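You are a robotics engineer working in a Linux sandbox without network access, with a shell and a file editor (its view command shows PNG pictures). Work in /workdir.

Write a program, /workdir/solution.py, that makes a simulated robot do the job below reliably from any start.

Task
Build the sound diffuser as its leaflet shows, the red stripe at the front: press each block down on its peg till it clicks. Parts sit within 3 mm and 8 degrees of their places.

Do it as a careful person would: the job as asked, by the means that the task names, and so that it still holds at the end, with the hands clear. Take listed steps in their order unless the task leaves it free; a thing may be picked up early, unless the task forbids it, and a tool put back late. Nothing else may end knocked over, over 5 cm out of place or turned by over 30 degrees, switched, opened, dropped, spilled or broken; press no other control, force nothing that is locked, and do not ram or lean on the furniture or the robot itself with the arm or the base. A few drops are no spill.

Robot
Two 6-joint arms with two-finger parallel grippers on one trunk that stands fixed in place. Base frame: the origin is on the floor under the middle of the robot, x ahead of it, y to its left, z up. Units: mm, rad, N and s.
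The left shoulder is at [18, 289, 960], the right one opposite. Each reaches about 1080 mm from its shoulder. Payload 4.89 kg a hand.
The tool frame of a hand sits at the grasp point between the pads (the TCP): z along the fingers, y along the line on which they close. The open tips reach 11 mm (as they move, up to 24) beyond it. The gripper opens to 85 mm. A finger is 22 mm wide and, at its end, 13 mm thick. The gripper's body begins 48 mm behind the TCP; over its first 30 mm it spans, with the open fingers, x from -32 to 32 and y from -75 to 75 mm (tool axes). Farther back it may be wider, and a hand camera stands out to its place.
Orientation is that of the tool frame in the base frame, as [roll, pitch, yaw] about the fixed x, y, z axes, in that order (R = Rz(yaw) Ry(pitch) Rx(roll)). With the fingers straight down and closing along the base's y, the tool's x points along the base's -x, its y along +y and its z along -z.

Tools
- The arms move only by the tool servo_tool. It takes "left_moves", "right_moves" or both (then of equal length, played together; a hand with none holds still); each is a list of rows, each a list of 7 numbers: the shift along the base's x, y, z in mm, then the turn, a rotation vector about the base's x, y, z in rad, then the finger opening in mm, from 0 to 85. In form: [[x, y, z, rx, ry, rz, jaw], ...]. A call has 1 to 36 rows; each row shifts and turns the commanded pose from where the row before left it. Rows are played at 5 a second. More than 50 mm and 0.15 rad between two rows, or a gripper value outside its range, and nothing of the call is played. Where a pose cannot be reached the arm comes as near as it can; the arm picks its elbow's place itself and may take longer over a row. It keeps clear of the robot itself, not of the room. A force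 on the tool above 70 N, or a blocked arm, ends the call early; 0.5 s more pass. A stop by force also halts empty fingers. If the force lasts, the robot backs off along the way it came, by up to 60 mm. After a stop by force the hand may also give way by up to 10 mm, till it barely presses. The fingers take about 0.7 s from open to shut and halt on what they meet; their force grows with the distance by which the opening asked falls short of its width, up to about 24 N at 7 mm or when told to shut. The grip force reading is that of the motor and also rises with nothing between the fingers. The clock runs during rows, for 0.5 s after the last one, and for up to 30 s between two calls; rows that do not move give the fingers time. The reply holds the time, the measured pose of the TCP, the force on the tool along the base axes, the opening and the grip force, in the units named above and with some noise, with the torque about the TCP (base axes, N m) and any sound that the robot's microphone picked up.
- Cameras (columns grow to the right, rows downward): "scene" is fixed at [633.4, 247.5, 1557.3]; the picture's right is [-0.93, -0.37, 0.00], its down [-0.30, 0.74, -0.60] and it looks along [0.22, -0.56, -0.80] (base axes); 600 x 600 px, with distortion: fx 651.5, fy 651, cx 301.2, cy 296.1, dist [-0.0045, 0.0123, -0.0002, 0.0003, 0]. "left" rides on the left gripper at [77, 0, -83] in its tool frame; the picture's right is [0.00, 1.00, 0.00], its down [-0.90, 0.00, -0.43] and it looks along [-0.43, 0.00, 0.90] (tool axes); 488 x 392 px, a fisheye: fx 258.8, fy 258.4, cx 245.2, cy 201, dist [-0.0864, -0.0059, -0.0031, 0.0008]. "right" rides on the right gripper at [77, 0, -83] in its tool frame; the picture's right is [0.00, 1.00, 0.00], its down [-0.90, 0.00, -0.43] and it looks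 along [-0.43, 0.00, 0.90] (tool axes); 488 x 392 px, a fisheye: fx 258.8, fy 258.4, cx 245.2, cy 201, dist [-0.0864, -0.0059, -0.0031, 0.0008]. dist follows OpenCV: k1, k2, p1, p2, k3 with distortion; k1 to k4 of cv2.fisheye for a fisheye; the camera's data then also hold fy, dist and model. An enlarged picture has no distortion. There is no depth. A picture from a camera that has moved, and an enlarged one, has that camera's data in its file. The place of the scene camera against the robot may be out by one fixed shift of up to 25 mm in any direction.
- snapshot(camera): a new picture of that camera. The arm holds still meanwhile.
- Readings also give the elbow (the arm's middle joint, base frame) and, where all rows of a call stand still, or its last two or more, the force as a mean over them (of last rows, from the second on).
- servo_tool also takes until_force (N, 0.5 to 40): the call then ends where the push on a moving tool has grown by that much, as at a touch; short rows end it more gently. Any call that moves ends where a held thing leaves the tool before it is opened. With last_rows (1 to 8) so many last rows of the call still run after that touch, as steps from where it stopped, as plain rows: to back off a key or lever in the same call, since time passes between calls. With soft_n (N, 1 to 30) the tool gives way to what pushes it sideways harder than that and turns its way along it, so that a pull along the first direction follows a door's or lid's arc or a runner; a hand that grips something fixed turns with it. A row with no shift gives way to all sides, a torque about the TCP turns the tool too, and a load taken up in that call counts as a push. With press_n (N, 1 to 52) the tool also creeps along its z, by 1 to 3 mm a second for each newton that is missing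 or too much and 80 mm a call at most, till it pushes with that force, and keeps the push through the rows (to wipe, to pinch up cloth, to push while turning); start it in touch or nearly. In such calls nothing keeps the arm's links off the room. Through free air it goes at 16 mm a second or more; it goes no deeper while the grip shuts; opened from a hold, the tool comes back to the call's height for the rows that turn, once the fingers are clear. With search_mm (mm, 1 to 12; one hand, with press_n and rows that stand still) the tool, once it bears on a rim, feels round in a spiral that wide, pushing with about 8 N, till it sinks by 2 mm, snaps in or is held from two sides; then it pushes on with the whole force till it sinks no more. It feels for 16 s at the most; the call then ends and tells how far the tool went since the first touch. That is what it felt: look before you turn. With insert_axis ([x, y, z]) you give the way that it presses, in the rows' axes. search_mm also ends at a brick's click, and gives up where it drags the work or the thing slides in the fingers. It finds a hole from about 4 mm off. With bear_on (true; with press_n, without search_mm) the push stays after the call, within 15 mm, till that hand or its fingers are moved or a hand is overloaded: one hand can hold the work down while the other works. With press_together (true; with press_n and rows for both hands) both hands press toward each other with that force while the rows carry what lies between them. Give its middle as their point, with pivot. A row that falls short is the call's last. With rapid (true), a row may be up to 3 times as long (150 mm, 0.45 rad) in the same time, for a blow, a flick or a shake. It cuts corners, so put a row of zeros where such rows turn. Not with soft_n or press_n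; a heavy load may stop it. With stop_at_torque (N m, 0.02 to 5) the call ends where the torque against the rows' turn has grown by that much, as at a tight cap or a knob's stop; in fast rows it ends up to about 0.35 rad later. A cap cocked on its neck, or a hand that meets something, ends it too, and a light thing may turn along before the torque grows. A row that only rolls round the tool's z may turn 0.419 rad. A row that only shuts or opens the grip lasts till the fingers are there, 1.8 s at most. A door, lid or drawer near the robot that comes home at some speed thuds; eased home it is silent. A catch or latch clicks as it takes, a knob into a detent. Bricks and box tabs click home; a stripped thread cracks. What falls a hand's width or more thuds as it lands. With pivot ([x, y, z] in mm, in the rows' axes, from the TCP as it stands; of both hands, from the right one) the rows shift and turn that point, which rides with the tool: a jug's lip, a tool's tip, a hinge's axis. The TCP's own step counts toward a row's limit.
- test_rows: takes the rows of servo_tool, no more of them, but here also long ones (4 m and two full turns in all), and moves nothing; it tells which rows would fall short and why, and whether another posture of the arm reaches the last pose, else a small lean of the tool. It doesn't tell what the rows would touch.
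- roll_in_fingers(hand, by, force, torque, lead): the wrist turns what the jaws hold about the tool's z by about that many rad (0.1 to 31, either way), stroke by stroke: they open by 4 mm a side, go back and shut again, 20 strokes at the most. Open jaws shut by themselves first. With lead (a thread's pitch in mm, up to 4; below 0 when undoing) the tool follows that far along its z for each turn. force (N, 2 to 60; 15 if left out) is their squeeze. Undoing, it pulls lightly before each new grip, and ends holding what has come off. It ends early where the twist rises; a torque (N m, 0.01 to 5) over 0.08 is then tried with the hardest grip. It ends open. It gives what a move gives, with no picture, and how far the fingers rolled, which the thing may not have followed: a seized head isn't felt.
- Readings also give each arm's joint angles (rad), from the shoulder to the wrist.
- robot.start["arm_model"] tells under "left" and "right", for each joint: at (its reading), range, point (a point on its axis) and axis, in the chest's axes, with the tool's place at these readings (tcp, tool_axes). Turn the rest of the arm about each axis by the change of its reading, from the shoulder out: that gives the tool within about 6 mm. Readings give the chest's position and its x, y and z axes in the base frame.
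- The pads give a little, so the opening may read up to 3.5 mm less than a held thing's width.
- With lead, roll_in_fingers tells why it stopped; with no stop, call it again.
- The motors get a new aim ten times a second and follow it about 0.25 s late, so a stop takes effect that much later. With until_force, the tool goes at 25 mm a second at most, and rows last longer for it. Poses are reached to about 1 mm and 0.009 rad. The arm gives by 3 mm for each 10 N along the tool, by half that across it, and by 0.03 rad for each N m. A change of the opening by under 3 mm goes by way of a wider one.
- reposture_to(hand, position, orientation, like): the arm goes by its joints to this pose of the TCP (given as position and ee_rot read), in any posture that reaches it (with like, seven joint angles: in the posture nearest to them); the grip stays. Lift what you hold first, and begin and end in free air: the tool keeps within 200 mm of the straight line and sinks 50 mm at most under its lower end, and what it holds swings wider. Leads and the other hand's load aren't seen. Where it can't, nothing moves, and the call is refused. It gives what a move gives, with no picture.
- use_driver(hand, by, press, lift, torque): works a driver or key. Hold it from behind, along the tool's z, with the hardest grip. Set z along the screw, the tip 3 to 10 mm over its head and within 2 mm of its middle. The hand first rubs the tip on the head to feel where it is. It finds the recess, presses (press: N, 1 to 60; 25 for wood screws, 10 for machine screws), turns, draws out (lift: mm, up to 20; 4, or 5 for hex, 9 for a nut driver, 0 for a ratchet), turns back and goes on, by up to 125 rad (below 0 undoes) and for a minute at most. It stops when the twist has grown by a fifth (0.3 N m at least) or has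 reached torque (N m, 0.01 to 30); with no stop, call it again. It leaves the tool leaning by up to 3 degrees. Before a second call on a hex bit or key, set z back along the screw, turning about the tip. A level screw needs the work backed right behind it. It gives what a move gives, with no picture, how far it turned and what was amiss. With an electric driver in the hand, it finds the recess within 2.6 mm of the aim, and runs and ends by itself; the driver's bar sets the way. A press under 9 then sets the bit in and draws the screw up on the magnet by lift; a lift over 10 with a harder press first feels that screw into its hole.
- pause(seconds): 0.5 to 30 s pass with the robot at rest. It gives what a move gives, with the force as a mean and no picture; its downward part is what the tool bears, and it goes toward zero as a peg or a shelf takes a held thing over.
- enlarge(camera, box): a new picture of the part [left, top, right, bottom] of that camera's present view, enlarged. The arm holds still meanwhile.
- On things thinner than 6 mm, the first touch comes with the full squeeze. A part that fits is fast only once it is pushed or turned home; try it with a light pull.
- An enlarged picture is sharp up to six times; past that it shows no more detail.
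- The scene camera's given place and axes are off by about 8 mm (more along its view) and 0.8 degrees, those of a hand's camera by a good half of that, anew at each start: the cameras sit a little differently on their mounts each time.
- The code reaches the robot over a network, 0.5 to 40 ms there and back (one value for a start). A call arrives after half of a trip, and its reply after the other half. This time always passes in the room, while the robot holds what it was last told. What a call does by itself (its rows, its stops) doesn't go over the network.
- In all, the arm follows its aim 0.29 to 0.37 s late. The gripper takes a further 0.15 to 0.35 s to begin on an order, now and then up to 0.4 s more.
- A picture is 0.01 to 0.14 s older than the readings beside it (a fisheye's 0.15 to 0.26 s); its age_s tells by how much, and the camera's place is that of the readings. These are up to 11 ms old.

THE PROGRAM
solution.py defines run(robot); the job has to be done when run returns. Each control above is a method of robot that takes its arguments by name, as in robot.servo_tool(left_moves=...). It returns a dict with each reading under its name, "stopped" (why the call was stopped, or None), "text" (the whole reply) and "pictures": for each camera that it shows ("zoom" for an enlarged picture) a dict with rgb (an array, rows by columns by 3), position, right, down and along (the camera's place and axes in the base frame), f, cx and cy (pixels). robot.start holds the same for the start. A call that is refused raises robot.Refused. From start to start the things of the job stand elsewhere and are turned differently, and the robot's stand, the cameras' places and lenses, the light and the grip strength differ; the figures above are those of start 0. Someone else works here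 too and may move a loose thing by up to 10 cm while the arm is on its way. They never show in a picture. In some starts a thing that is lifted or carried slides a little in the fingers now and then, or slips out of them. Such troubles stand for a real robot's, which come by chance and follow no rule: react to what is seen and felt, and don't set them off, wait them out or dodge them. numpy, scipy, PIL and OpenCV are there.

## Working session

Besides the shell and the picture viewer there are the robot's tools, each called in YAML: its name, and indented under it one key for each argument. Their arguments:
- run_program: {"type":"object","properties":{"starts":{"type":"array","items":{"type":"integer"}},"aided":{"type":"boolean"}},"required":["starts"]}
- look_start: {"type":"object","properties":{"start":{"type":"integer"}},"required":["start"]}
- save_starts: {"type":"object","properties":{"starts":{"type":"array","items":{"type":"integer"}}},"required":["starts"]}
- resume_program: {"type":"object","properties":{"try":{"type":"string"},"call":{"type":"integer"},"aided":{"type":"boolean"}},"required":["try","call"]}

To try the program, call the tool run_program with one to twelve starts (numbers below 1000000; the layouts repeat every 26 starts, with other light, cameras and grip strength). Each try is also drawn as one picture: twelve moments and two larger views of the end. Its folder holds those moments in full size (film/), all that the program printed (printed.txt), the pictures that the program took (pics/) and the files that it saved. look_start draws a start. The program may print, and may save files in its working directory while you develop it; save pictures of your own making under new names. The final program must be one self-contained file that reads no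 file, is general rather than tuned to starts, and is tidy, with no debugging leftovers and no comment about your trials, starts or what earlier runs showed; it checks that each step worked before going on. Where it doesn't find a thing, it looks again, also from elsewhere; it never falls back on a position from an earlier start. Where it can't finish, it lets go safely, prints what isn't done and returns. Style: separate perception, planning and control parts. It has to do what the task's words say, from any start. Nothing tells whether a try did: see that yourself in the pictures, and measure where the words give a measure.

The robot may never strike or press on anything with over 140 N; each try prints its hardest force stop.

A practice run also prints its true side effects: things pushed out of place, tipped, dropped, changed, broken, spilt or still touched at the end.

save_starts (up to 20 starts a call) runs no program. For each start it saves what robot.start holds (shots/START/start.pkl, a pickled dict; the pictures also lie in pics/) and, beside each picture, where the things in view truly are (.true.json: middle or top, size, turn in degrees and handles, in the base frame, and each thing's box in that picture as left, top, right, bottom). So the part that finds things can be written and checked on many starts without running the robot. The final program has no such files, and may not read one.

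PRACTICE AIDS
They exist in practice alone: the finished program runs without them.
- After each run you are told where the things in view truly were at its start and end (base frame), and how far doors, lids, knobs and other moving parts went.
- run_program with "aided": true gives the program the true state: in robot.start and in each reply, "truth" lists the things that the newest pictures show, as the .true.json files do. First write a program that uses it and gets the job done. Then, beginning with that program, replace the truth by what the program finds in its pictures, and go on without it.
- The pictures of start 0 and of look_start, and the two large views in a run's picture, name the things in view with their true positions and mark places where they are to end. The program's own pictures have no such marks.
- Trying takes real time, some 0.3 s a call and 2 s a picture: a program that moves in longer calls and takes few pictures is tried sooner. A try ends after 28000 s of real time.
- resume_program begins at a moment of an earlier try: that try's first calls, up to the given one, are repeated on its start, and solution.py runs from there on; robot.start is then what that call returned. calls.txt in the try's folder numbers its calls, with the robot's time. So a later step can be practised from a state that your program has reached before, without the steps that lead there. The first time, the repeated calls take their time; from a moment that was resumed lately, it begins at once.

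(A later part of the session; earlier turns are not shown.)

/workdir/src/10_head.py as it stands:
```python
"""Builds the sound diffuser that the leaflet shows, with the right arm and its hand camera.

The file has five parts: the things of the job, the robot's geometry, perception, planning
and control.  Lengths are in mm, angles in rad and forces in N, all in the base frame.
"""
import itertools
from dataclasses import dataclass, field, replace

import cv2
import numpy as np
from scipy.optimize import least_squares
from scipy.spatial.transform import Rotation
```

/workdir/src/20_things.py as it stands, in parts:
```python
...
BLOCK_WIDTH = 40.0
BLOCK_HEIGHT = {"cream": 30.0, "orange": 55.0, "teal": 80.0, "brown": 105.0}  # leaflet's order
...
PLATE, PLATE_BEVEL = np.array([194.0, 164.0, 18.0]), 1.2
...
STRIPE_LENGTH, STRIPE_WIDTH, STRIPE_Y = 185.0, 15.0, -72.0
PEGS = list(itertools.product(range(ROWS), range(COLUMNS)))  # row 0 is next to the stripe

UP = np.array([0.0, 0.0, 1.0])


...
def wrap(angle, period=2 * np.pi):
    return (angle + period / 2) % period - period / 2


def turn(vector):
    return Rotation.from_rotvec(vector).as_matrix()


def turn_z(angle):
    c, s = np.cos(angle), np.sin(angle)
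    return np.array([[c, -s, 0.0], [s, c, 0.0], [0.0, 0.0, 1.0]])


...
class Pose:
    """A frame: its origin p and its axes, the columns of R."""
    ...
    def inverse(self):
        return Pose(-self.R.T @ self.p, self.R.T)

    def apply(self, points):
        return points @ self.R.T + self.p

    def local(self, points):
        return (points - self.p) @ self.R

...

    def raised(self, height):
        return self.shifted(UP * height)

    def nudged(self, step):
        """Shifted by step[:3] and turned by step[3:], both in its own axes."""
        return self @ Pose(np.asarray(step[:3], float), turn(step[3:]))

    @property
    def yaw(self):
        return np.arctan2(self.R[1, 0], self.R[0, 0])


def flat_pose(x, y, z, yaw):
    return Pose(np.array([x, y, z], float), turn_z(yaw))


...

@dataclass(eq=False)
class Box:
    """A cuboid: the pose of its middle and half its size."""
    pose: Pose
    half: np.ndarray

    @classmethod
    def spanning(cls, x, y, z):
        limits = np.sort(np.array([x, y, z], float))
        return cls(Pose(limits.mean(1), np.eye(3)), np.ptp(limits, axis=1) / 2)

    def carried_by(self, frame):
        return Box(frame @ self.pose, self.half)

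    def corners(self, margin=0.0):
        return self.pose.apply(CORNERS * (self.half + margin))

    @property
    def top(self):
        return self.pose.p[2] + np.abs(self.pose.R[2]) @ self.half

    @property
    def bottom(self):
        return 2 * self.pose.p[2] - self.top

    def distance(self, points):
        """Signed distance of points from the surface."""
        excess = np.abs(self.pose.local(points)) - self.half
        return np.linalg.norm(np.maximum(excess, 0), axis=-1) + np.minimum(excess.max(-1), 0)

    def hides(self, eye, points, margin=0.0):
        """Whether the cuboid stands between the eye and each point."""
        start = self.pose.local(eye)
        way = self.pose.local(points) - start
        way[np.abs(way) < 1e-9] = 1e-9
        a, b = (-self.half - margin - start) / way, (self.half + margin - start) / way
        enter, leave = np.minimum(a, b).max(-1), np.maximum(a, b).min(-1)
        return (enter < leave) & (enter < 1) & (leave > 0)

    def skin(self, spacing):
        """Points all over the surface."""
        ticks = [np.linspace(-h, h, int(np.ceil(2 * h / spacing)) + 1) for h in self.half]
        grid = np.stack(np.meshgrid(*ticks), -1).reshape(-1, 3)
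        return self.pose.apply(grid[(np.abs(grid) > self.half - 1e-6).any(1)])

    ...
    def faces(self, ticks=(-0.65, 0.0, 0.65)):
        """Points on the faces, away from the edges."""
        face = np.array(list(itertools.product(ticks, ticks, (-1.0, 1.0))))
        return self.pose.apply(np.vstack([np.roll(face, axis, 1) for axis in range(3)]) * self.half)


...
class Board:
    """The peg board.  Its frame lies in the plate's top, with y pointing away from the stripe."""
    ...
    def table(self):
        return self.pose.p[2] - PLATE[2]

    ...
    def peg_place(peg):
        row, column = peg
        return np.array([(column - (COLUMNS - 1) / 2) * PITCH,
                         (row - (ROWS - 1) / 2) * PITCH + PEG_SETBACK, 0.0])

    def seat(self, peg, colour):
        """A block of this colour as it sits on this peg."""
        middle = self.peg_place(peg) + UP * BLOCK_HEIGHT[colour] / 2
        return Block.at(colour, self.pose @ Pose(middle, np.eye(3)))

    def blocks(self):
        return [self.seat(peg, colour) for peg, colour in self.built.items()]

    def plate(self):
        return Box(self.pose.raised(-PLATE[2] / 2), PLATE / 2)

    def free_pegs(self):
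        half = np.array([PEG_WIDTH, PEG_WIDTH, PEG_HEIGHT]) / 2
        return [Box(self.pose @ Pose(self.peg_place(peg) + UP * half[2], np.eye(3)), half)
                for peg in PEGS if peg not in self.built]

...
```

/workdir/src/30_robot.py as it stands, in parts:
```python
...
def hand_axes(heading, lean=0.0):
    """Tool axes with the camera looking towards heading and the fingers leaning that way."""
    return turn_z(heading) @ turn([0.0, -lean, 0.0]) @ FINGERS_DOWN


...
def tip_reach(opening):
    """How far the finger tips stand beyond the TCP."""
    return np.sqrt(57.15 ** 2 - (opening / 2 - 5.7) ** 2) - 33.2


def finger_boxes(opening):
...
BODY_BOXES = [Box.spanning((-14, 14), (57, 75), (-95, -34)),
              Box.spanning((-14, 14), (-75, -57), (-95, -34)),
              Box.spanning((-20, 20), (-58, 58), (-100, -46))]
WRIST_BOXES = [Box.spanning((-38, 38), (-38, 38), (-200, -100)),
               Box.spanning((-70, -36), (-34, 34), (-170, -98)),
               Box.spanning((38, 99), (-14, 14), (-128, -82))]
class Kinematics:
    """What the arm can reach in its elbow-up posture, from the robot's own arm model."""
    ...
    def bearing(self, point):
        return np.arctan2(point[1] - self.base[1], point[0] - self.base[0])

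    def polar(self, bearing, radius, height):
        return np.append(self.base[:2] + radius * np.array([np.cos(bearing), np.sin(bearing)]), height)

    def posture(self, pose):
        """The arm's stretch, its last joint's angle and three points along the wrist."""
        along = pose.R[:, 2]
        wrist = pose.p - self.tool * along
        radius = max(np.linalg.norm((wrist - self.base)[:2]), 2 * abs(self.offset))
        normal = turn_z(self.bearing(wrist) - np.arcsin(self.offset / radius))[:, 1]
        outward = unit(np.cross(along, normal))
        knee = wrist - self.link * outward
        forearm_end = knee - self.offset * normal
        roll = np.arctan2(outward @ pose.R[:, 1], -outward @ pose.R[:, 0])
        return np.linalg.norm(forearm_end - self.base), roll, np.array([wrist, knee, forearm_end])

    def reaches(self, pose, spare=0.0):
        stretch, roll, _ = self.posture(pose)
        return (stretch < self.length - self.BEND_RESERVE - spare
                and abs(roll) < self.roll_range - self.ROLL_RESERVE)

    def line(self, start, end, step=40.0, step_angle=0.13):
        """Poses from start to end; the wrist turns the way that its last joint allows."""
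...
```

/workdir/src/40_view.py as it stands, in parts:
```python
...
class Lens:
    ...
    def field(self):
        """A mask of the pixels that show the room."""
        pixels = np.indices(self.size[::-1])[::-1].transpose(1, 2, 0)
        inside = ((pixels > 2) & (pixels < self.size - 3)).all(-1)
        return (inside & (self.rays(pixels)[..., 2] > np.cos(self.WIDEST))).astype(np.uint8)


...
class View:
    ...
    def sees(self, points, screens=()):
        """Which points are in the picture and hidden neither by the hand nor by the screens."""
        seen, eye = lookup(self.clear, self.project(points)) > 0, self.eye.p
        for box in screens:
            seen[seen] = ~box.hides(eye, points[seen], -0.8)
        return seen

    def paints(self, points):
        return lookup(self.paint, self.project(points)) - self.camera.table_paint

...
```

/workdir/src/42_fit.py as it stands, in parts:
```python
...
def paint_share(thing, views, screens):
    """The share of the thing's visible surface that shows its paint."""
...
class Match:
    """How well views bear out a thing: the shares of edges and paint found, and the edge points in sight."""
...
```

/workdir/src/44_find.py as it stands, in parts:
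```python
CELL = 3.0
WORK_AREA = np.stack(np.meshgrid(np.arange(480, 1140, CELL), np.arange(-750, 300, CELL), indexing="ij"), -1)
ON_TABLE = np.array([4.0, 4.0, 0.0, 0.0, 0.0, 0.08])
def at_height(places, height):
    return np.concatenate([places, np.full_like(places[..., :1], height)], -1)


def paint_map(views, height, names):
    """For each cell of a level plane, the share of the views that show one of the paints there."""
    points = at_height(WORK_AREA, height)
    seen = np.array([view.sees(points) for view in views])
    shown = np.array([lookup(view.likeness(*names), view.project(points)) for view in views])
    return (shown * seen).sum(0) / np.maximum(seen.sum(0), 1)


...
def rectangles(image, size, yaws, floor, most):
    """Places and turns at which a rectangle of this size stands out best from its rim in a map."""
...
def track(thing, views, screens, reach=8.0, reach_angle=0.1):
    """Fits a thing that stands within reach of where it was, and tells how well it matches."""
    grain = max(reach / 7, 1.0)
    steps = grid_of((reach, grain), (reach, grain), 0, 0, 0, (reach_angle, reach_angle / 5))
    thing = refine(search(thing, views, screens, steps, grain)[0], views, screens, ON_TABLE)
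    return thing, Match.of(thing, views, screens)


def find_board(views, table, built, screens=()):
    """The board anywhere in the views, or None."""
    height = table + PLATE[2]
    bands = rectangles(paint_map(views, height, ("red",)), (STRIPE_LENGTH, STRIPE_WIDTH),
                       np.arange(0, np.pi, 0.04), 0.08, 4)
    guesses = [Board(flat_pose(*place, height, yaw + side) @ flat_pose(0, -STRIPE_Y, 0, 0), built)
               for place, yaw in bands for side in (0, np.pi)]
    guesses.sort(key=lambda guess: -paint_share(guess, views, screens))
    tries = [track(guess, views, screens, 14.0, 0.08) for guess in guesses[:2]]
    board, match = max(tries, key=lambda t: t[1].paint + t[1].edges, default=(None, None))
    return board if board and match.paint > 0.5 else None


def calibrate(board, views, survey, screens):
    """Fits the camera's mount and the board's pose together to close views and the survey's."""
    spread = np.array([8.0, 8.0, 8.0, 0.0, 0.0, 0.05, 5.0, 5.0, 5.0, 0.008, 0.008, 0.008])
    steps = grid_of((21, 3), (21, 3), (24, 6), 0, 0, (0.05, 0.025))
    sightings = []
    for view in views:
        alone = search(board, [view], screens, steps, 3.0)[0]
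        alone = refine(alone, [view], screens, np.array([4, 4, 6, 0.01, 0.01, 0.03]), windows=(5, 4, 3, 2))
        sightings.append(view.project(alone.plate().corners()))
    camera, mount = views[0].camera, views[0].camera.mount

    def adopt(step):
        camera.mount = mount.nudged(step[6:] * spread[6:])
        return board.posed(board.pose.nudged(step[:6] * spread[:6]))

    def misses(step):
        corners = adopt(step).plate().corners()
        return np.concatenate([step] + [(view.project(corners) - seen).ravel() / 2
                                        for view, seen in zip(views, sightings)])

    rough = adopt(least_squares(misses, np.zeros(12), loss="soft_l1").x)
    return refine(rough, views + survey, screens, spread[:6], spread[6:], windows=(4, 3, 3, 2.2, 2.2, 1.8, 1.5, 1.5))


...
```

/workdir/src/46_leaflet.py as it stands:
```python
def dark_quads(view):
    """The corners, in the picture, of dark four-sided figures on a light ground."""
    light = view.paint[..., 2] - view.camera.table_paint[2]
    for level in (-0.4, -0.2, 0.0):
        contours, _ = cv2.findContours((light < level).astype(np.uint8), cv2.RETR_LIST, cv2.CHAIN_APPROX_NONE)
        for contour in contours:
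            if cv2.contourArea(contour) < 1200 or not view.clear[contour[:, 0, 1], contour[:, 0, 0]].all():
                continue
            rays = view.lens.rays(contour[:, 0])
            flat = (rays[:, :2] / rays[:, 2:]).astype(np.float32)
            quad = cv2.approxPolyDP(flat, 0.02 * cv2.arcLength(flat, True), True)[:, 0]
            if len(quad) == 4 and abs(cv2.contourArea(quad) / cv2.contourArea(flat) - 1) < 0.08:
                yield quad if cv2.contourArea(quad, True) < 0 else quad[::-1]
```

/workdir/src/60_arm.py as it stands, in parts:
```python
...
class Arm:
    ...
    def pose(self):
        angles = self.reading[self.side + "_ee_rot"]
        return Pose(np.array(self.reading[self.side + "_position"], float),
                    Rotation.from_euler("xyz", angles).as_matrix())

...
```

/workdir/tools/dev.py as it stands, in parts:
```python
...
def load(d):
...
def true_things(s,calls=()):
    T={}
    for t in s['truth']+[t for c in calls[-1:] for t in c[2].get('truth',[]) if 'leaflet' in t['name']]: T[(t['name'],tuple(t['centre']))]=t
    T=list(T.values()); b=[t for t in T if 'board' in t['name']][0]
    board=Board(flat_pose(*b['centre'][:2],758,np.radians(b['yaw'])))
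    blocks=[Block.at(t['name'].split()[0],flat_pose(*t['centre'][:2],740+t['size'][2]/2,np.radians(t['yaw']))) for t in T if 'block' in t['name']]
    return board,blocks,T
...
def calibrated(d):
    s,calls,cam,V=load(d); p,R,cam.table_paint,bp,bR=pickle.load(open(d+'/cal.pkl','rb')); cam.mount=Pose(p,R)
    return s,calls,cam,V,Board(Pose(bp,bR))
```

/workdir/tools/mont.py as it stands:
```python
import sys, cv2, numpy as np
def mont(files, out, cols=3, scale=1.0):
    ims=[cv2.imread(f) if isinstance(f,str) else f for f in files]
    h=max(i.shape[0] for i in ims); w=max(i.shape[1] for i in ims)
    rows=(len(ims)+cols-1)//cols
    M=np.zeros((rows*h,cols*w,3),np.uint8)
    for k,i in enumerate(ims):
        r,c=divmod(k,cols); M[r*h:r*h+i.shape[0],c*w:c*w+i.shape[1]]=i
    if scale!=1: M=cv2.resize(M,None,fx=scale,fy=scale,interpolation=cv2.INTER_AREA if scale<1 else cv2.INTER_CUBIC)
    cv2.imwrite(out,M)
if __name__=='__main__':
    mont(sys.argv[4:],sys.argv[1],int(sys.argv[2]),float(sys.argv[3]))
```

View /workdir/view/a.png

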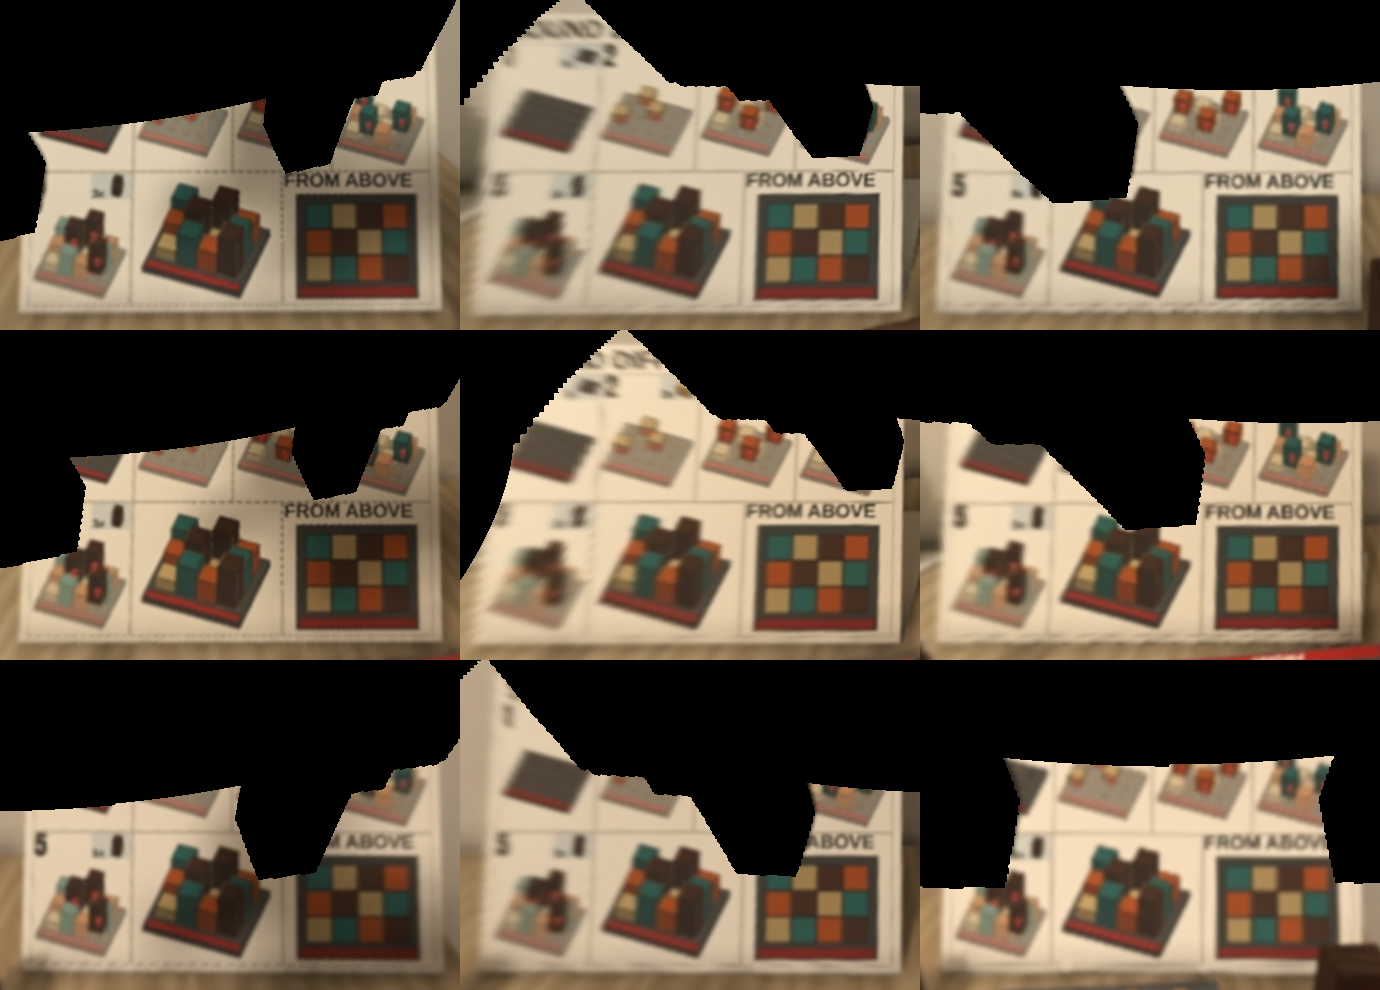

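```bash
cd /workdir && rm src/46_leaflet.py && python3 - <<'E'
s=open('src/20_things.py').read()
s=s.replace('''UP = np.array([0.0, 0.0, 1.0])
''','''SHEET, SHEET_TILT = np.array([420.0, 297.0, 2.0]), 1.085
PANEL_MIDDLE, PANEL_SCALE = np.array([127.0, 69.0, 0.0]), 0.629  # "from above", on the sheet
FEEDER, LABEL_OVERHANG = np.array([118.0, 120.0, 75.0]), 26.0

UP = np.array([0.0, 0.0, 1.0])
''')
s=s.rstrip('\n')+'''


@dataclass(eq=False)
class Leaflet:
    """The leaning leaflet.  Its frame lies on the table, at the sheet's lower edge under the panel."""
    pose: Pose

    def on_sheet(self, place):
        leaning = self.pose @ Pose(np.zeros(3), turn([SHEET_TILT, 0.0, 0.0]))
        return leaning @ Pose(place - [PANEL_MIDDLE[0], 0, 0], np.eye(3))

    def drawn(self, places):
        """Where places on the board are drawn in the panel."""
        return self.on_sheet(PANEL_MIDDLE).apply(np.asarray(places) * PANEL_SCALE)

    def posed(self, pose):
        return Leaflet(pose)

    def solids(self):
        return [Box(self.on_sheet(SHEET * [0, 0.5, -0.5]), SHEET / 2)]

    def outline(self, eye):
        frames = [(np.zeros(3), PLATE[:2]), (np.array([0, STRIPE_Y, 0]), (STRIPE_LENGTH, STRIPE_WIDTH))]
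        frames += [(Board.peg_place(peg), (BLOCK_WIDTH, BLOCK_WIDTH)) for peg in PEGS]
        parts = [Box(self.on_sheet(PANEL_MIDDLE + place * PANEL_SCALE), np.append(size, 0) * PANEL_SCALE / 2)
                 .outline(eye) for place, size in frames]
        return map(np.concatenate, zip(*parts))

    def patches(self):
        ticks = np.linspace(-70, 70, 12)
        paper = [(side * (PLATE[0] / 2 + 9), y, 0) for y in ticks for side in (-1, 1)]
        return [(("red",), self.drawn([(x, STRIPE_Y, 0) for x in ticks])),
                (("white", "cream", "table"), self.drawn(paper))]


class Feeder(Box):
    """The label feeder that stands beside the blocks.  Its label sticks out towards the robot."""

    def patches(self):
        return [(("grey", "white"), self.faces())]

    def with_label(self):
        away = flat_pose(*self.pose.p, wrap(self.pose.yaw, np.pi / 2))
        extra = np.array([LABEL_OVERHANG / 2, 0.0, 0.0])
        return Box(away @ Pose(-extra, np.eye(3)), self.half + extra + 2)


'''
open('src/20_things.py','w').write(s)
s=open('src/44_find.py').read()
s=s.replace("np.arange(480, 1140, CELL)","np.arange(480, 1200, CELL)")
a=s.index('def find_board'); b=s.index('def calibrate')
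s=s[:a]+'''def best_of(guesses, views, screens, reach_angle=0.08):
    """The guess that the views bear out best, fitted, or None."""
    guesses.sort(key=lambda guess: -paint_share(guess, views, screens))
    tries = [track(guess, views, screens, 14.0, reach_angle) for guess in guesses[:2]]
    thing, match = max(tries, key=lambda t: t[1].paint + t[1].edges, default=(None, None))
    return thing if thing and match.paint > 0.5 and match.edges > 0.4 else None


def red_bands(views, height, length, width):
    """Frames on the red bands of this size that lie at this height, each both ways round."""
    bands = rectangles(paint_map(views, height, ("red",)), (length, width), np.arange(0, np.pi, 0.04), 0.08, 6)
    return [flat_pose(*place, height, yaw + side) for place, yaw in bands for side in (0, np.pi)]


def find_board(views, table, built, screens=()):
    bands = red_bands(views, table + PLATE[2], STRIPE_LENGTH, STRIPE_WIDTH)
    return best_of([Board(band @ flat_pose(0, -STRIPE_Y, 0, 0), built) for band in bands], views, screens)


def find_leaflet(views, table, screens):
    stripe = Leaflet(flat_pose(0, 0, 0, 0)).drawn([0, STRIPE_Y, 0])
    bands = red_bands(views, table + stripe[2], STRIPE_LENGTH * PANEL_SCALE, STRIPE_WIDTH * PANEL_SCALE)
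    return best_of([Leaflet(band @ flat_pose(*-stripe, 0)) for band in bands], views, screens)


def find_feeder(views, table, screens):
    tops = rectangles(paint_map(views, table + FEEDER[2], ("grey", "white")), FEEDER[:2],
                      np.arange(9) * np.pi / 18, 0.15, 4)
    guesses = [Feeder(flat_pose(*place, table + FEEDER[2] / 2, yaw), FEEDER / 2) for place, yaw in tops]
    return best_of(guesses, views, screens, 0.2)


def read_pattern(leaflet, views, screens):
    """The colour that the leaflet gives each peg, or None if the views leave any doubt."""
    shown = []
    for peg in PEGS:
        points = leaflet.drawn([Board.peg_place(peg) + (x, y, 0) for x in (-9, 0, 9) for y in (-9, 0, 9)])
        samples = np.vstack([view.paints(points[view.sees(points, screens)]) for view in views])
        if len(samples) < 6:
            return None
        shown.append(np.median(samples, 0))
    colours = list(BLOCK_HEIGHT)
    shown, known = np.array(shown), np.array([PAINTS[colour] for colour in colours])
    gaps = ((shown - shown.mean(0))[:, None] - (known - known.mean(0))) / PAINT_SPREAD
    read = [colours[index] for index in np.linalg.norm(gaps, axis=-1).argmin(1)]
    even = all(read.count(colour) * len(colours) == len(PEGS) for colour in colours)
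    return dict(zip(PEGS, read)) if even else None


'''+s[b:]
open('src/44_find.py','w').write(s)
E
cat > exp/t3.py <<'E'
exec(open('tools/dev.py').read())
for d in sorted(glob.glob('runs/013_*')):
    s,calls,cam,V,b=calibrated(d); tb,blocks,T=true_things(s,calls); t=time.time(); scr=blocks+b.solids()
    lf=[t for t in T if t['name']=='diffuser leaflet'][0]; f=[t for t in T if 'feeder' in t['name']][0]
    F=flat_pose(*lf['centre'][:2],740,np.radians(lf['yaw']))@flat_pose(127,-96.5,0,0)
    L=find_leaflet(V[:6],b.table,scr); G=find_feeder(V[:6],b.table,scr)
    P=L and read_pattern(L,V[:6],scr); P2=L and read_pattern(L,V[10:],scr)
    print(d[9:],'%.0fs'%(time.time()-t),L and (F.local(L.pose.p),round(np.degrees(wrap(L.pose.yaw-F.yaw)),1),Match.of(L,V[:6],scr)),G and (G.pose.p-f['centre'],round(np.degrees(G.pose.yaw)),Match.of(G,V[:6],scr)),P and ''.join(c[0] for c in P.values()),P2 and ''.join(c[0] for c in P2.values()))
E
python3 exp/t3.py
```

```text
start0 8s (array([ 0.19, -1.04,  0.74]), np.float64(0.4), M(0.91 0.97 2202)) (array([-2.21,  0.21,  1.24]), 0, M(0.68 0.73 542)) ctobobcttcbo ctobobcttcbo
start10 8s (array([ 0.69, -0.77,  0.79]), np.float64(0.5), M(0.93 0.96 1988)) (array([-0.78,  1.05,  1.29]), 0, M(0.75 0.85 468)) ctobobcttcbo ctobobcttcbo
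start14 8s (array([ 0.08, -0.64,  0.27]), np.float64(0.7), M(0.93 0.94 1969)) (array([-0.94, -0.47,  0.77]), 0, M(0.67 0.82 640)) ctobobcttcbo ctobobcttcbo
start2 8s (array([-0.72, -1.51,  0.53]), np.float64(0.5), M(0.92 0.95 2001)) (array([12.19, -1.76,  1.03]), -3, M(0.49 0.71 633)) ctobobcttcbo ctobobcttcbo
start21 8s (array([-0.45, -1.18, -0.27]), np.float64(0.4), M(0.92 0.96 2042)) (array([-0.88, -0.09,  0.23]), 0, M(0.75 0.71 581)) ctobobcttcbo ctobobcttcbo
start24 8s (array([-1.87, -2.68, -1.26]), np.float64(-0.5), M(0.95 0.93 1958)) (array([-2.16, -0.1 , -0.76]), 0, M(0.72 0.81 554)) ctobobcttcbo ctobobcttcbo
start4 8s (array([-0.43, -2.45,  0.16]), np.float64(-0.0), M(0.96 0.83 1702)) (array([-2.01,  0.17,  0.66]), 0, M(0.69 0.77 564)) ctobobcttcbo ctobobcttcbo
start7 7s (array([-2.05, -3.41, -0.01]), np.float64(-0.3), M(0.96 0.82 1439)) (array([-2.42, -0.29,  0.49]), 0, M(0.70 0.71 638)) ctobobcttcbo ctobobcttcbo
```

```bash
cd /workdir && python3 - <<'E'
s=open('src/44_find.py').read()
s=s.replace("def best_of(guesses, views, screens, reach_angle=0.08):","def best_of(guesses, views, screens, reach=14.0, reach_angle=0.08):").replace("track(guess, views, screens, 14.0, reach_angle)","track(guess, views, screens, reach, reach_angle)").replace("best_of(guesses, views, screens, 0.2)","best_of(guesses, views, screens, 24.0, 0.2)")
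open('src/44_find.py','w').write(s)
s=open('src/10_head.py').read()
s=s.replace("from dataclasses import dataclass, field, replace\n","from dataclasses import dataclass, field, replace\nfrom functools import lru_cache\n")
open('src/10_head.py','w').write(s)
s=open('src/20_things.py').read()
s=s.replace('''    @property
    def upright(self):''','''    def quarter_turns(self):
        """The four poses about its own z in which it looks the same."""
        return [self.pose @ flat_pose(0, 0, 0, k * np.pi / 2) for k in range(4)]

    @property
    def upright(self):''')
s=s.rstrip('\n')+'''


@dataclass
class Scene:
    """All that is known of the table."""
    board: Board
    loose: list = field(default_factory=list)
    fixtures: list = field(default_factory=list)
    pattern: dict = field(default_factory=dict)

    def solids(self, without=None):
        return [block for block in self.loose if block is not without] + self.board.solids() + self.fixtures

    def obstacles(self, without=None):
        return self.solids(without) + self.board.free_pegs()

    def open_pegs(self, colour):
        return [peg for peg in PEGS if self.pattern[peg] == colour and peg not in self.board.built]

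    def next_colour(self):
        return next((colour for colour in BLOCK_HEIGHT if self.open_pegs(colour)), None)


'''
open('src/20_things.py','w').write(s)
E
cat > src/50_plan.py <<'E'
# ======================================================================================
# Planning
# ======================================================================================

PAD = np.array([0.0, 0.0, tip_reach(BLOCK_WIDTH) - 10.0])  # the part of the pads that is aimed
PICK_OPENINGS, RELEASE_OPENING = (58.0, 49.0), 48.0
LEANS = (0.0, 0.2, -0.2, 0.35, -0.35, 0.5, -0.5, 0.65, -0.65, 0.8, -0.8, 0.95, -0.95)
SINKS = (11.0, 7.0, 4.0)
LEAST_ROOM, AMPLE_ROOM, HEADROOM = 2.0, 7.0, 16.0


@lru_cache
def hand_skin(opening):
    """Points on the hand in the tool's frame, and the extra room that each is to be given."""
    closing = Pose(UP * max(tip_reach(BLOCK_WIDTH) - tip_reach(opening), 0.0), np.eye(3))
    parts = [(box.carried_by(closing).skin(6), 0.0) for box in finger_boxes(opening)]
    parts += [(box.skin(10), 3.0) for box in BODY_BOXES] + [(box.skin(14), 7.0) for box in WRIST_BOXES]
    return (np.vstack([points for points, _ in parts]),
            np.concatenate([np.full(len(points), extra) for points, extra in parts]))


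def gap(points, extra, obstacles, limit):
    """The least distance between the points and the obstacles, up to a limit."""
    middle = points.mean(0)
    radius = np.linalg.norm(points - middle, axis=1).max() + np.max(extra)
    for box in obstacles:
        low = points[:, 2] - extra < box.top + limit
        if low.any() and box.distance(middle) < radius + limit:
            limit = min(limit, (box.distance(points[low]) - np.broadcast_to(extra, len(points))[low]).min())
    return limit


def grip_on(block, lean, sink):
    """The tool's pose in a block's frame, with the pads this far under its top."""
    axes = hand_axes(0.0, lean)
    return Pose(UP * (block.half[2] - sink) - axes @ PAD, axes)


@dataclass
class Move:
    """One block's way: how it is held, and the poses in which it is taken and left."""
    block: Block
    grip: Pose
    opening: float
    start: Pose
    goal: Pose
    peg: tuple = None


class Planner:
    """Chooses moves and ways that the arm can reach without touching anything."""

    def __init__(self, kinematics, scene):
        self.kinematics, self.scene = kinematics, scene

    def room(self, tool, opening, obstacles):
        """How much room the hand and the wrist have at this pose."""
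        points, extra = hand_skin(opening)
        points = np.vstack([tool.apply(points), self.kinematics.posture(tool)[2]])
        extra = np.append(extra, [self.kinematics.LINK_RADIUS] * 3)
        over_table = (points[:, 2] - extra).min() - self.scene.board.table
        return gap(points, extra, obstacles, min(over_table, AMPLE_ROOM))

    def aloft(self, tool, load=None):
        """The pose above this one at which the hand, and its load, clear every block."""
        scene = self.scene
        tops = [box.top for box in scene.loose + scene.board.solids()] + [scene.board.table + FEEDER[2]]
        points = hand_skin(BLOCK_WIDTH)[0]
        lowest = tool.apply(np.vstack([points, load.corners()]) if load else points)[:, 2].min()
        return tool.raised(max(max(tops) + HEADROOM - lowest, 0.0))

    def merit(self, tool, opening, obstacles):
        """How good a pose is to work in; None if the arm cannot come down to it freely."""
        if tool.R[2, 2] > -0.5 or not all(self.kinematics.reaches(tool.raised(h), 6.0) for h in (0, 135)):
            return None
        room = self.room(tool, opening, obstacles)
        roll = abs(self.kinematics.posture(tool)[1])
        return None if room < LEAST_ROOM else -12.0 / room - 0.1 * roll

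    def picks(self, block, grip):
        """Merit, pose and opening of every way to take the block with this grip."""
        obstacles = self.scene.obstacles()
        found = [(self.merit(pose @ grip, opening, obstacles), pose, opening)
                 for pose in block.quarter_turns() if abs(pose.R[2, 1]) < 0.45 for opening in PICK_OPENINGS]
        return [option for option in found if option[0] is not None]

    def seats(self, colour, grip):
        """Merit, pose and peg of every way to seat a block that is held with this grip."""
        obstacles = self.scene.obstacles()
        found = [(self.merit(pose @ grip, RELEASE_OPENING, obstacles), pose, peg)
                 for peg in self.scene.open_pegs(colour)
                 for pose in self.scene.board.seat(peg, colour).quarter_turns()]
        return [option for option in found if option[0] is not None]

    def best_move(self, blocks, destinations):
        """The best move of one of the blocks to a destination, or None."""
        best, best_merit = None, -np.inf
        for lean, sink in itertools.product(LEANS, SINKS):
            bonus = 0.12 * sink - 2.0 * abs(lean)
            if bonus - 24.0 / AMPLE_ROOM < best_merit:
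                continue
            grip = grip_on(blocks[0], lean, sink)
            picks = [(*pick, block) for block in blocks for pick in self.picks(block, grip)]
            drops = destinations(grip) if picks else []
            if drops:
                taking, start, opening, block = max(picks, key=lambda option: option[0])
                leaving, goal, peg = max(drops, key=lambda option: option[0])
                if bonus + taking + leaving > best_merit:
                    best, best_merit = Move(block, grip, opening, start, goal, peg), bonus + taking + leaving
        return best

    def next_move(self):
        colour = self.scene.next_colour()
        blocks = [block for block in self.scene.loose if block.colour == colour]
        return self.best_move(blocks, lambda grip: self.seats(colour, grip))

    def way(self, start, end, opening, load=None):
        """Poses that lead up from start, across, and to end, or None."""
        first, last = self.aloft(start, load), self.aloft(end, load)
        level = max(self.aloft(pose.raised(-500), load).p[2] for pose in (start, end))
        first, last = (pose.raised(max(level - pose.p[2], 0.0)) for pose in (first, last))
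        for radius in (np.inf, 820.0, 740.0, 660.0, 580.0):
            stops = [first, self.kinematics.drawn_in(first, radius), self.kinematics.drawn_in(last, radius), last]
            poses = [pose for a, b in zip(stops, stops[1:]) for pose in self.kinematics.line(a, b)]
            if all(self.kinematics.reaches(pose, -6.0) and self.room(pose, opening, self.scene.fixtures) > 0
                   for pose in poses):
                return stops + [end]
        return None


E
python3 - <<'E'
s=open('/workdir/src/30_robot.py').read()
s=s.replace('''    def posture(self, pose):''','''    def drawn_in(self, pose, radius):
        """The pose, brought in towards the shoulder if it lies farther out than radius."""
        radius = min(radius, np.linalg.norm((pose.p - self.base)[:2]))
        return Pose(self.polar(self.bearing(pose.p), radius, pose.p[2]), pose.R)

    def posture(self, pose):''')
open('/workdir/src/30_robot.py','w').write(s)
s=open('/workdir/tools/dev.py').read()
s+='''
PATTERN=dict(zip(PEGS,[{'c':'cream','t':'teal','o':'orange','b':'brown'}[c] for c in 'ctobobcttcbo']))
def true_scene(n):
    import json
    s=pickle.load(open(f'/workdir/shots/{n}/start.pkl','rb'))
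    s['truth']=[t for f in glob.glob(f'/workdir/shots/{n}/pics/*.true.json') for t in json.load(open(f))['things']]
    b,blocks,T=true_things(s); fx=[]
    for t in T:
        if t['name']=='diffuser leaflet': fx+=Leaflet(flat_pose(*t['centre'][:2],740,np.radians(t['yaw']))@flat_pose(127,-96.5,0,0)).solids()
        if 'feeder' in t['name']: fx.append(Feeder(flat_pose(*t['centre'],0),FEEDER/2).with_label())
    return Kinematics(s['arm_model']['right'],np.array(s['chest position'])),Scene(b,blocks,fx,PATTERN)
'''
open('/workdir/tools/dev.py','w').write(s)
E
cat > exp/t4.py <<'E'
exec(open('tools/dev.py').read())
for n in range(26):
    K,S=true_scene(n); P=Planner(K,S); out=[]; t=time.time(); at=Pose(K.polar(.2,720,1000),hand_axes(.2)); nb=len(S.loose)
    while S.next_colour() and any(b.colour==S.next_colour() for b in S.loose):
        m=P.next_move()
        if m is None: out.append('STUCK '+S.next_colour()); break
        a,b=m.start@m.grip,m.goal@m.grip; load=m.block.posed(m.grip.inverse())
        r1=P.room(a,m.opening,S.obstacles()); w1=P.way(at,a,m.opening); S.loose.remove(m.block)
        r2=P.room(b,48.,S.obstacles()); w2=P.way(a,b,40.,load); at=b
        lean=np.arctan2(m.grip.R[0,2],-m.grip.R[2,2]); sink=m.block.half[2]-m.grip.apply(PAD)[2]
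        out.append('%s%s%.0f:%.0f/%.0f%s'%(m.block.colour[0],'(%.1f)'%lean if abs(lean)>.01 else '',sink,r1,r2,'' if w1 and w2 else '!WAY'))
        S.board.built[m.peg]=m.block.colour
    print(n,nb,len(S.fixtures),'%.0fs'%(time.time()-t),*out)
E
python3 exp/t4.py
```

```text
0 12 1 15s c4:7/3 c4:7/3 c4:7/3 o11:7/7 o11:7/7 o11:6/7 t11:7/7 t(0.2)11:7/7 t(0.9)11:7/7 b11:7/7 b(0.2)11:7/7 b(0.5)11:7/7
1 12 1 18s c4:7/3 c4:7/3 c4:7/3 o11:7/7 o11:7/7 o11:7/7 t11:7/7 t11:7/7 t(0.2)11:7/7 b11:7/7 b(0.2)11:7/7 b(0.2)11:7/7
2 12 1 15s c4:7/3 c4:7/3 STUCK cream
3 12 1 17s c4:7/3 c4:7/3 c4:6/3 o11:7/7 o11:7/7 o11:7/7 t11:7/7 t11:7/7 t11:7/7 b11:7/7 b11:7/7 b(0.2)11:7/7
4 12 1 11s c(0.2)4:7/2 c(0.2)4:7/2 STUCK cream
5 12 1 11s c4:7/3 c(0.2)4:7/2 c(0.2)4:7/2 o11:7/7 o(0.3)11:7/7 STUCK orange
6 12 1 17s c4:7/3 c4:7/3 c4:7/3 o11:7/7 o(0.2)11:7/7 o(0.2)11:7/7 t11:7/7 t11:7/7 t(0.2)11:7/7 b11:7/7 b(0.2)11:7/7 b(0.5)11:7/7
7 12 1 14s c4:7/3 c(0.2)4:7/2 STUCK cream
8 12 1 15s c4:7/3 c4:7/3 STUCK cream
9 12 1 17s c4:7/3 c4:7/3 STUCK cream
10 12 1 16s c4:7/3 c4:7/3 c4:7/3 o11:7/7 o11:7/7 o(0.2)11:7/7 t11:7/7 t11:7/7 t(0.2)11:7/7 b11:7/7 b(0.2)11:7/7 b(0.3)11:7/7
11 12 1 14s c4:7/3 c4:7/3 STUCK cream
12 12 1 17s c4:7/3 c4:7/3 c(0.2)4:7/2 o11:7/7 o11:7/7 o(0.2)7:7/6 t11:7/7 t11:7/7 t(0.2)7:7/6 b11:7/7 b(0.2)11:7/7 b(0.3)11:7/7
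13 12 1 17s c4:7/3 c4:7/3 c4:7/3 o11:7/7 o11:7/7 o11:7/7 t11:7/7 t11:7/7 t(0.3)11:7/7 b11:7/7 b(0.2)11:7/7 b(0.5)11:7/7
14 12 1 16s c4:7/3 c4:7/3 c4:5/3 o11:7/7 o11:7/7 o(-0.2)11:4/7 t11:7/7 t11:7/7 t11:7/7 b11:7/7 b11:7/7 b(0.2)11:7/7
15 12 1 15s c4:7/3 c4:7/3 c4:5/3 o11:7/7 o11:7/7 o11:7/7 t11:7/7 t(0.3)11:7/7 t(0.3)11:4/7 b11:7/7 b(0.2)11:7/7 b(0.6)11:7/6
16 12 1 18s c4:7/3 c4:7/3 c4:7/3 o11:7/7 o11:7/7 o11:7/7 t11:7/7 t11:7/7 t(0.3)11:7/7 b11:7/7 b(0.2)11:7/7 b(0.3)11:7/7
17 12 1 19s c4:7/3 c4:7/3 c4:7/3 o11:7/7 o11:7/7 o11:7/7 t11:7/7 t11:7/7 t11:7/7 b11:7/7 b(0.2)11:7/7 b(0.5)11:7/7
18 12 1 20s c4:7/3 c4:7/3 c4:7/3 o11:7/7 o11:7/7 o(0.6)11:7/7 t11:7/7 t11:7/7 t(0.2)11:7/7 b11:7/7 b11:7/7 b(0.3)11:7/7
19 12 1 18s c4:7/3 c4:7/3 c4:7/3 o11:7/7 o11:7/7 o(0.6)11:7/7 t11:7/7 t11:7/7 t11:7/7 b11:7/7 b11:7/7 b(0.3)11:7/7
20 12 1 18s c4:7/3 c4:7/3 c4:7/3 o11:7/7 o11:7/7 o(-0.8)11:7/7 t11:7/7 t11:7/7 t11:7/7 b11:7/7 b(0.2)11:7/7 b(0.3)11:7/7
21 12 1 17s c4:7/3 c4:7/3 c4:7/3 o11:7/7 o11:7/7 o11:7/7 t11:7/7 t11:7/7 t11:7/7 b11:7/7 b(0.2)11:7/7 b(0.3)7:7/6
22 12 1 17s c4:7/3 c4:7/3 c4:7/3 o11:7/7 o11:7/7 o(0.5)11:4/7 t11:7/7 t11:7/7 t(0.2)11:7/7 b11:7/7 b11:7/7 b(0.3)11:7/7
23 12 1 15s c4:7/3 c4:7/3 c(0.2)4:3/2 o11:7/7 o11:7/7 o11:7/7 t11:7/7 t11:7/7 t(0.2)11:7/7 b11:7/7 b(0.2)11:7/7 b(0.5)4:7/6
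24 12 1 16s c4:7/3 c4:7/3 c(0.2)4:7/2 o11:7/7 o(0.2)11:7/7 o(0.2)11:7/7 t11:7/7 t(0.2)11:7/7 t(0.3)4:7/7 b11:7/7 b(0.2)11:7/7 b(0.6)11:7/7
25 12 1 19s c4:7/3 c4:7/3 c4:7/3 o11:7/7 o11:7/7 o11:7/7 t11:7/7 t(0.2)11:7/7 t(0.2)11:7/7 b(0.2)11:7/7 b(0.2)11:7/7 b(0.2)11:7/7
```

```bash
cd /workdir && cat > /tmp/a.py <<'E'
exec(open('tools/dev.py').read())
for n in (2,4,5,7,8,9,11):
    K,S=true_scene(n); P=Planner(K,S)
    while (m:=P.next_move()): S.loose.remove(m.block); S.board.built[m.peg]=m.block.colour
    c=S.next_colour(); b=[b for b in S.loose if b.colour==c][0]
    print(n,c,b.pose.p,S.fixtures[0].half,'peg',S.board.seat(S.open_pegs(c)[0],c).pose.p,'picks',[(l,s) for l in LEANS for s in SINKS[-1:] if P.picks(b,grip_on(b,l,s))],'seats',[(l,s) for l in LEANS for s in SINKS[-1:] if P.seats(c,grip_on(b,l,s))])
E
python3 /tmp/a.py
```

```text
2 cream [686. -88. 755.] [74.  62.  39.5] peg [ 724.84 -311.95  773.  ] picks [(0.8, 4.0), (-0.8, 4.0), (-0.95, 4.0)] seats [(0.0, 4.0), (0.2, 4.0), (-0.2, 4.0)]
4 cream [713.  12. 755.] [74.  62.  39.5] peg [1013.86 -239.07  773.  ] picks [(0.0, 4.0), (0.2, 4.0), (-0.2, 4.0), (0.35, 4.0), (-0.35, 4.0), (0.5, 4.0), (-0.5, 4.0), (0.65, 4.0), (-0.65, 4.0), (0.8, 4.0), (-0.8, 4.0), (-0.95, 4.0)] seats []
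5 orange [ 924.  -483.   767.5] [74.  62.  39.5] peg [ 947.3  -323.77  785.5 ] picks [(0.5, 4.0), (-0.5, 4.0), (0.65, 4.0), (-0.65, 4.0), (0.8, 4.0), (-0.8, 4.0), (0.95, 4.0), (-0.95, 4.0)] seats [(0.2, 4.0)]
7 cream [ 728. -246.  755.] [74.  62.  39.5] peg [1009.79 -287.38  773.  ] picks [(0.0, 4.0), (0.2, 4.0), (-0.2, 4.0), (0.35, 4.0), (-0.35, 4.0), (0.5, 4.0), (-0.5, 4.0), (-0.65, 4.0)] seats []
8 cream [687. -51. 755.] [74.  62.  39.5] peg [ 845.32 -274.49  773.  ] picks [(0.65, 4.0), (-0.65, 4.0), (0.8, 4.0), (-0.8, 4.0), (-0.95, 4.0)] seats [(0.0, 4.0), (0.2, 4.0), (-0.2, 4.0)]
9 cream [693. -11. 755.] [74.  62.  39.5] peg [ 732.97 -196.15  773.  ] picks [(0.35, 4.0), (-0.35, 4.0), (0.5, 4.0), (-0.5, 4.0), (0.65, 4.0), (-0.65, 4.0), (0.8, 4.0), (-0.8, 4.0), (-0.95, 4.0)] seats [(0.0, 4.0), (0.2, 4.0), (-0.2, 4.0)]
11 cream [706.  71. 755.] [74.  62.  39.5] peg [ 727.17 -124.32  773.  ] picks [] seats [(0.0, 4.0), (0.2, 4.0), (-0.2, 4.0)]
```

```bash
cd /workdir && python3 - <<'E'
s=open('src/20_things.py').read()
s=s.replace('''        return self.solids(without) + self.board.free_pegs()
''','''        """What the hand must keep clear of.  A finger may just brush a peg's chamfer."""
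        pegs = [Box(peg.pose, peg.half - [3.2, 3.2, 0.0]) for peg in self.board.free_pegs()]
        return self.solids(without) + pegs
''')
open('src/20_things.py','w').write(s)
s=open('src/50_plan.py').read()
s=s.replace("(58.0, 49.0), 48.0","(58.0, 49.0), 45.0")
open('src/50_plan.py','w').write(s)
s=open('tools/dev.py').read()
s=s.replace("    b,blocks,T=true_things(s); fx=[]","    b,blocks,T=true_things(s); fx=[]; s['T']=T").replace("if t['name']=='diffuser leaflet': fx+=","if t['name']=='diffuser leaflet': fx+=")
open('tools/dev.py','w').write(s)
E
cat > /tmp/a.py <<'E'
exec(open('tools/dev.py').read())
import json
print([ (t['name'],t['centre']) for f in glob.glob('shots/11/pics/*.true.json') for t in json.load(open(f))['things'] if 'block' not in t['name']])
K,S=true_scene(11); P=Planner(K,S)
b=[b for b in S.loose if b.pose.p[1]==71][0]; print(np.degrees(b.pose.yaw),[(o.colour,o.pose.p,round(np.degrees(o.pose.yaw))) for o in S.loose if np.linalg.norm(o.pose.p-b.pose.p)<130],S.fixtures[0].pose.p)
for l in (0,.5,-.5,.8,-.8):
    g=grip_on(b,l,4); print(l,[(K.reaches(q@g,6),round(P.room(q@g,49.,S.obstacles()),1)) for q in b.quarter_turns()])
E
python3 /tmp/a.py
```

```text
[('grey diffuser board', [760.0, -187.0, 756.0]), ('address label', [742.0, 175.0, 815.0]), ('label feeder', [786.0, 175.0, 777.0]), ('teal mailer right inner wall', [753.0, 311.0, 741.0]), ('grey diffuser board', [760.0, -187.0, 756.0]), ('address label', [742.0, 175.0, 815.0]), ('label feeder', [786.0, 175.0, 777.0]), ('teal mailer right inner wall', [753.0, 311.0, 741.0]), ('grey diffuser board', [760.0, -187.0, 756.0]), ('address label', [742.0, 175.0, 815.0]), ('label feeder', [786.0, 175.0, 777.0]), ('teal mailer right inner wall', [753.0, 311.0, 741.0])]
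-69.0 [('cream', array([740., -36., 755.]), -107), ('cream', array([706.,  71., 755.]), -69), ('teal', array([775.,  68., 780.]), -7)] [773. 175. 777.]
0 [(np.True_, np.float64(-10.9)), (np.True_, np.float64(-3.9)), (np.True_, np.float64(-10.9)), (np.False_, np.float64(-3.9))]
0.5 [(np.True_, np.float64(-19.7)), (np.True_, np.float64(1.3)), (np.True_, np.float64(-18.8)), (np.False_, np.float64(-22.4))]
-0.5 [(np.True_, np.float64(-18.8)), (np.False_, np.float64(-19.7)), (np.True_, np.float64(-19.7)), (np.False_, np.float64(1.3))]
0.8 [(np.True_, np.float64(-27.9)), (np.True_, np.float64(1.2)), (np.True_, np.float64(-19.6)), (np.False_, np.float64(-29.6))]
-0.8 [(np.True_, np.float64(-19.6)), (np.False_, np.float64(-31.0)), (np.True_, np.float64(-27.9)), (np.False_, np.float64(1.2))]
```

```bash
cd /workdir && python3 - <<'E'
s=open('src/20_things.py').read()
s=s.replace('''    pattern: dict = field(default_factory=dict)

''','''    pattern: dict = field(default_factory=dict)
    tabletop: np.ndarray = None  # the outline of an area that is sure to be table

    def without(self, block):
        return replace(self, loose=[other for other in self.loose if other is not block])

''').replace('''    def solids(self, without=None):
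        return [block for block in self.loose if block is not without] + self.board.solids() + self.fixtures

    def obstacles(self, without=None):''','''    def solids(self):
        return self.loose + self.board.solids() + self.fixtures

    def obstacles(self):''').replace("self.solids(without) + pegs","self.solids() + pegs")
open('src/20_things.py','w').write(s)
s=open('src/50_plan.py').read()
a=s.index('    def next_move'); b=s.index('    def way(')
s=s[:a]+'''    def free_spots(self):
        """Places on the table within easy reach, the roomiest first."""
        scene = self.scene
        places = [place for place in WORK_AREA[::4, ::4].reshape(-1, 2)
                  if cv2.pointPolygonTest(scene.tabletop, tuple(place), True) > 15]
        points = at_height(np.array(places), scene.board.table + 10)
        room = np.min([box.distance(points) - 0.15 * (box.top - scene.board.table) for box in scene.solids()], 0)
        far = np.linalg.norm((points - self.kinematics.base)[:, :2], axis=1) - 0.85 * self.kinematics.length
        spots = []
        for index in np.argsort(0.1 * np.maximum(far, 0) - np.minimum(room, 110)):
            if room[index] > 35 and all(np.linalg.norm(points[index] - spot) > 60 for spot in spots):
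                spots.append(points[index])
        return [spot - UP * 10 for spot in spots[:5]]

    def set_downs(self, block, grip, spots, tilts=(0.0,)):
        """Merit and pose of every way to leave a held block on one of the spots."""
        obstacles, found = self.scene.obstacles(), []
        for (rank, spot), yaw, tilt in itertools.product(enumerate(spots), np.arange(8) * np.pi / 4, tilts):
            axes = turn_z(yaw) @ turn([0.0, tilt, 0.0])
            placed = block.posed(Pose(spot + UP * (np.abs(axes[2]) @ block.half), axes))
            merit = self.merit(placed.pose @ grip, RELEASE_OPENING, obstacles)
            if merit is not None and gap(placed.skin(20), 0.0, obstacles, 20.0) > 8:
                found.append((merit - 0.3 * rank, placed.pose, None))
        return found

    def seating(self):
        """A move that seats a block of the colour that is due, or None."""
        colour = self.scene.next_colour()
        blocks = [block for block in self.scene.loose if block.colour == colour]
        return self.best_move(blocks, lambda grip: self.seats(colour, grip)) if blocks else None

    def shifting(self, block):
        """A move that stands the block on a free spot, or None."""
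        rest = Planner(self.kinematics, self.scene.without(block))
        spots = self.free_spots()
        return self.best_move([block], lambda grip: rest.set_downs(block, grip, spots))

    def next_move(self):
        """Seats a block if that can be done, else shifts a block so that it can be done later."""
        move = self.seating()
        if move:
            return move
        scene, colour = self.scene, self.scene.next_colour()
        wanted = [block for block in scene.loose if block.colour == colour]
        for block in wanted:
            move = self.shifting(block)
            if move and Planner(self.kinematics, replace(
                    scene, loose=scene.without(block).loose + [block.posed(move.goal)])).seating():
                return move
        crowded = [block.pose.p for block in wanted]
        crowded += [scene.board.seat(peg, colour).pose.p for peg in scene.open_pegs(colour)]
        others = sorted((block for block in scene.loose if block not in wanted),
                        key=lambda block: block.distance(np.array(crowded)).min())[:5]
        helpful = [block for block in others if Planner(self.kinematics, scene.without(block)).seating()]
        return next(filter(None, map(self.shifting, helpful + others)), None)

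'''+s[b:]
open('src/50_plan.py','w').write(s)
s=open('tools/dev.py').read()
s=s.replace("    return Kinematics(s['arm_model']['right'],np.array(s['chest position'])),Scene(b,blocks,fx,PATTERN)","""    if len(fx)==1: fx+=Leaflet(flat_pose(max(max(k.pose.p[0] for k in blocks)+45,b.plate().corners()[:,0].max()+30),b.pose.p[1]-110,740,-np.pi/2)).solids()
    hull=cv2.convexHull(np.vstack([k.corners()[:,:2] for k in blocks+[b.plate(),fx[0]]]).astype('f'))
    return Kinematics(s['arm_model']['right'],np.array(s['chest position'])),Scene(b,blocks,fx,PATTERN,hull)""")
open('tools/dev.py','w').write(s)
s=open('exp/t4.py').read()
s=s.replace("for n in range(26):","for n in map(int,sys.argv[1:]):").replace("P.room(b,48.,","P.room(b,45.,").replace("        S.board.built[m.peg]=m.block.colour","""        if m.peg: S.board.built[m.peg]=m.block.colour
        else: S.loose.append(m.block.posed(m.goal)); out[-1]+='>%d,%d'%tuple(m.goal.p[:2])
        if len(out)>20: break""")
s=s.replace("out.append('%s%s%.0f:","out.append('%s%s%.0f:").replace("*out)","*[o for o in out if not o.endswith(('11:7/7','4:7/4','4:7/5'))])")
open('exp/t4.py','w').write(s)
E
export OMP_NUM_THREADS=1 OPENBLAS_NUM_THREADS=1; (python3 exp/t4.py 2 4 5 0 15 22 > /tmp/o1 &  python3 exp/t4.py 7 8 9 11 23 24 > /tmp/o2; wait); cat /tmp/o1 /tmp/o2
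```

```text
2 12 2 19s c(0.8)11:4/2
4 12 2 16s c(0.2)4:7/3 c(0.2)4:7/3 c(0.3)4:7/3 t(0.2)7:7/6
5 12 2 19s c(0.2)4:7/3 c(0.2)4:7/3 o(0.6)11:7/7>720,-102 o(0.2)4:7/3 t(0.3)4:7/7 b(0.3)7:7/6
0 12 2 19s o11:6/7
15 12 2 19s c4:5/4 t(0.3)11:4/7 b(0.6)11:7/6
22 12 2 18s o(0.5)11:4/7
7 12 2 19s c(0.2)4:7/3 c(0.3)4:7/3 o(0.3)4:7/7 t(0.3)4:7/7 b(0.5)4:7/6
8 12 2 18s c(0.6)7:6/2
9 12 2 19s c(0.5)4:7/3
11 12 2 30s t11:4/7>696,-378 c(0.2)4:7/3
23 12 2 15s c(0.2)4:3/3 b(0.5)4:7/6
24 12 2 17s c(0.2)4:7/3 t(0.3)4:7/7
```

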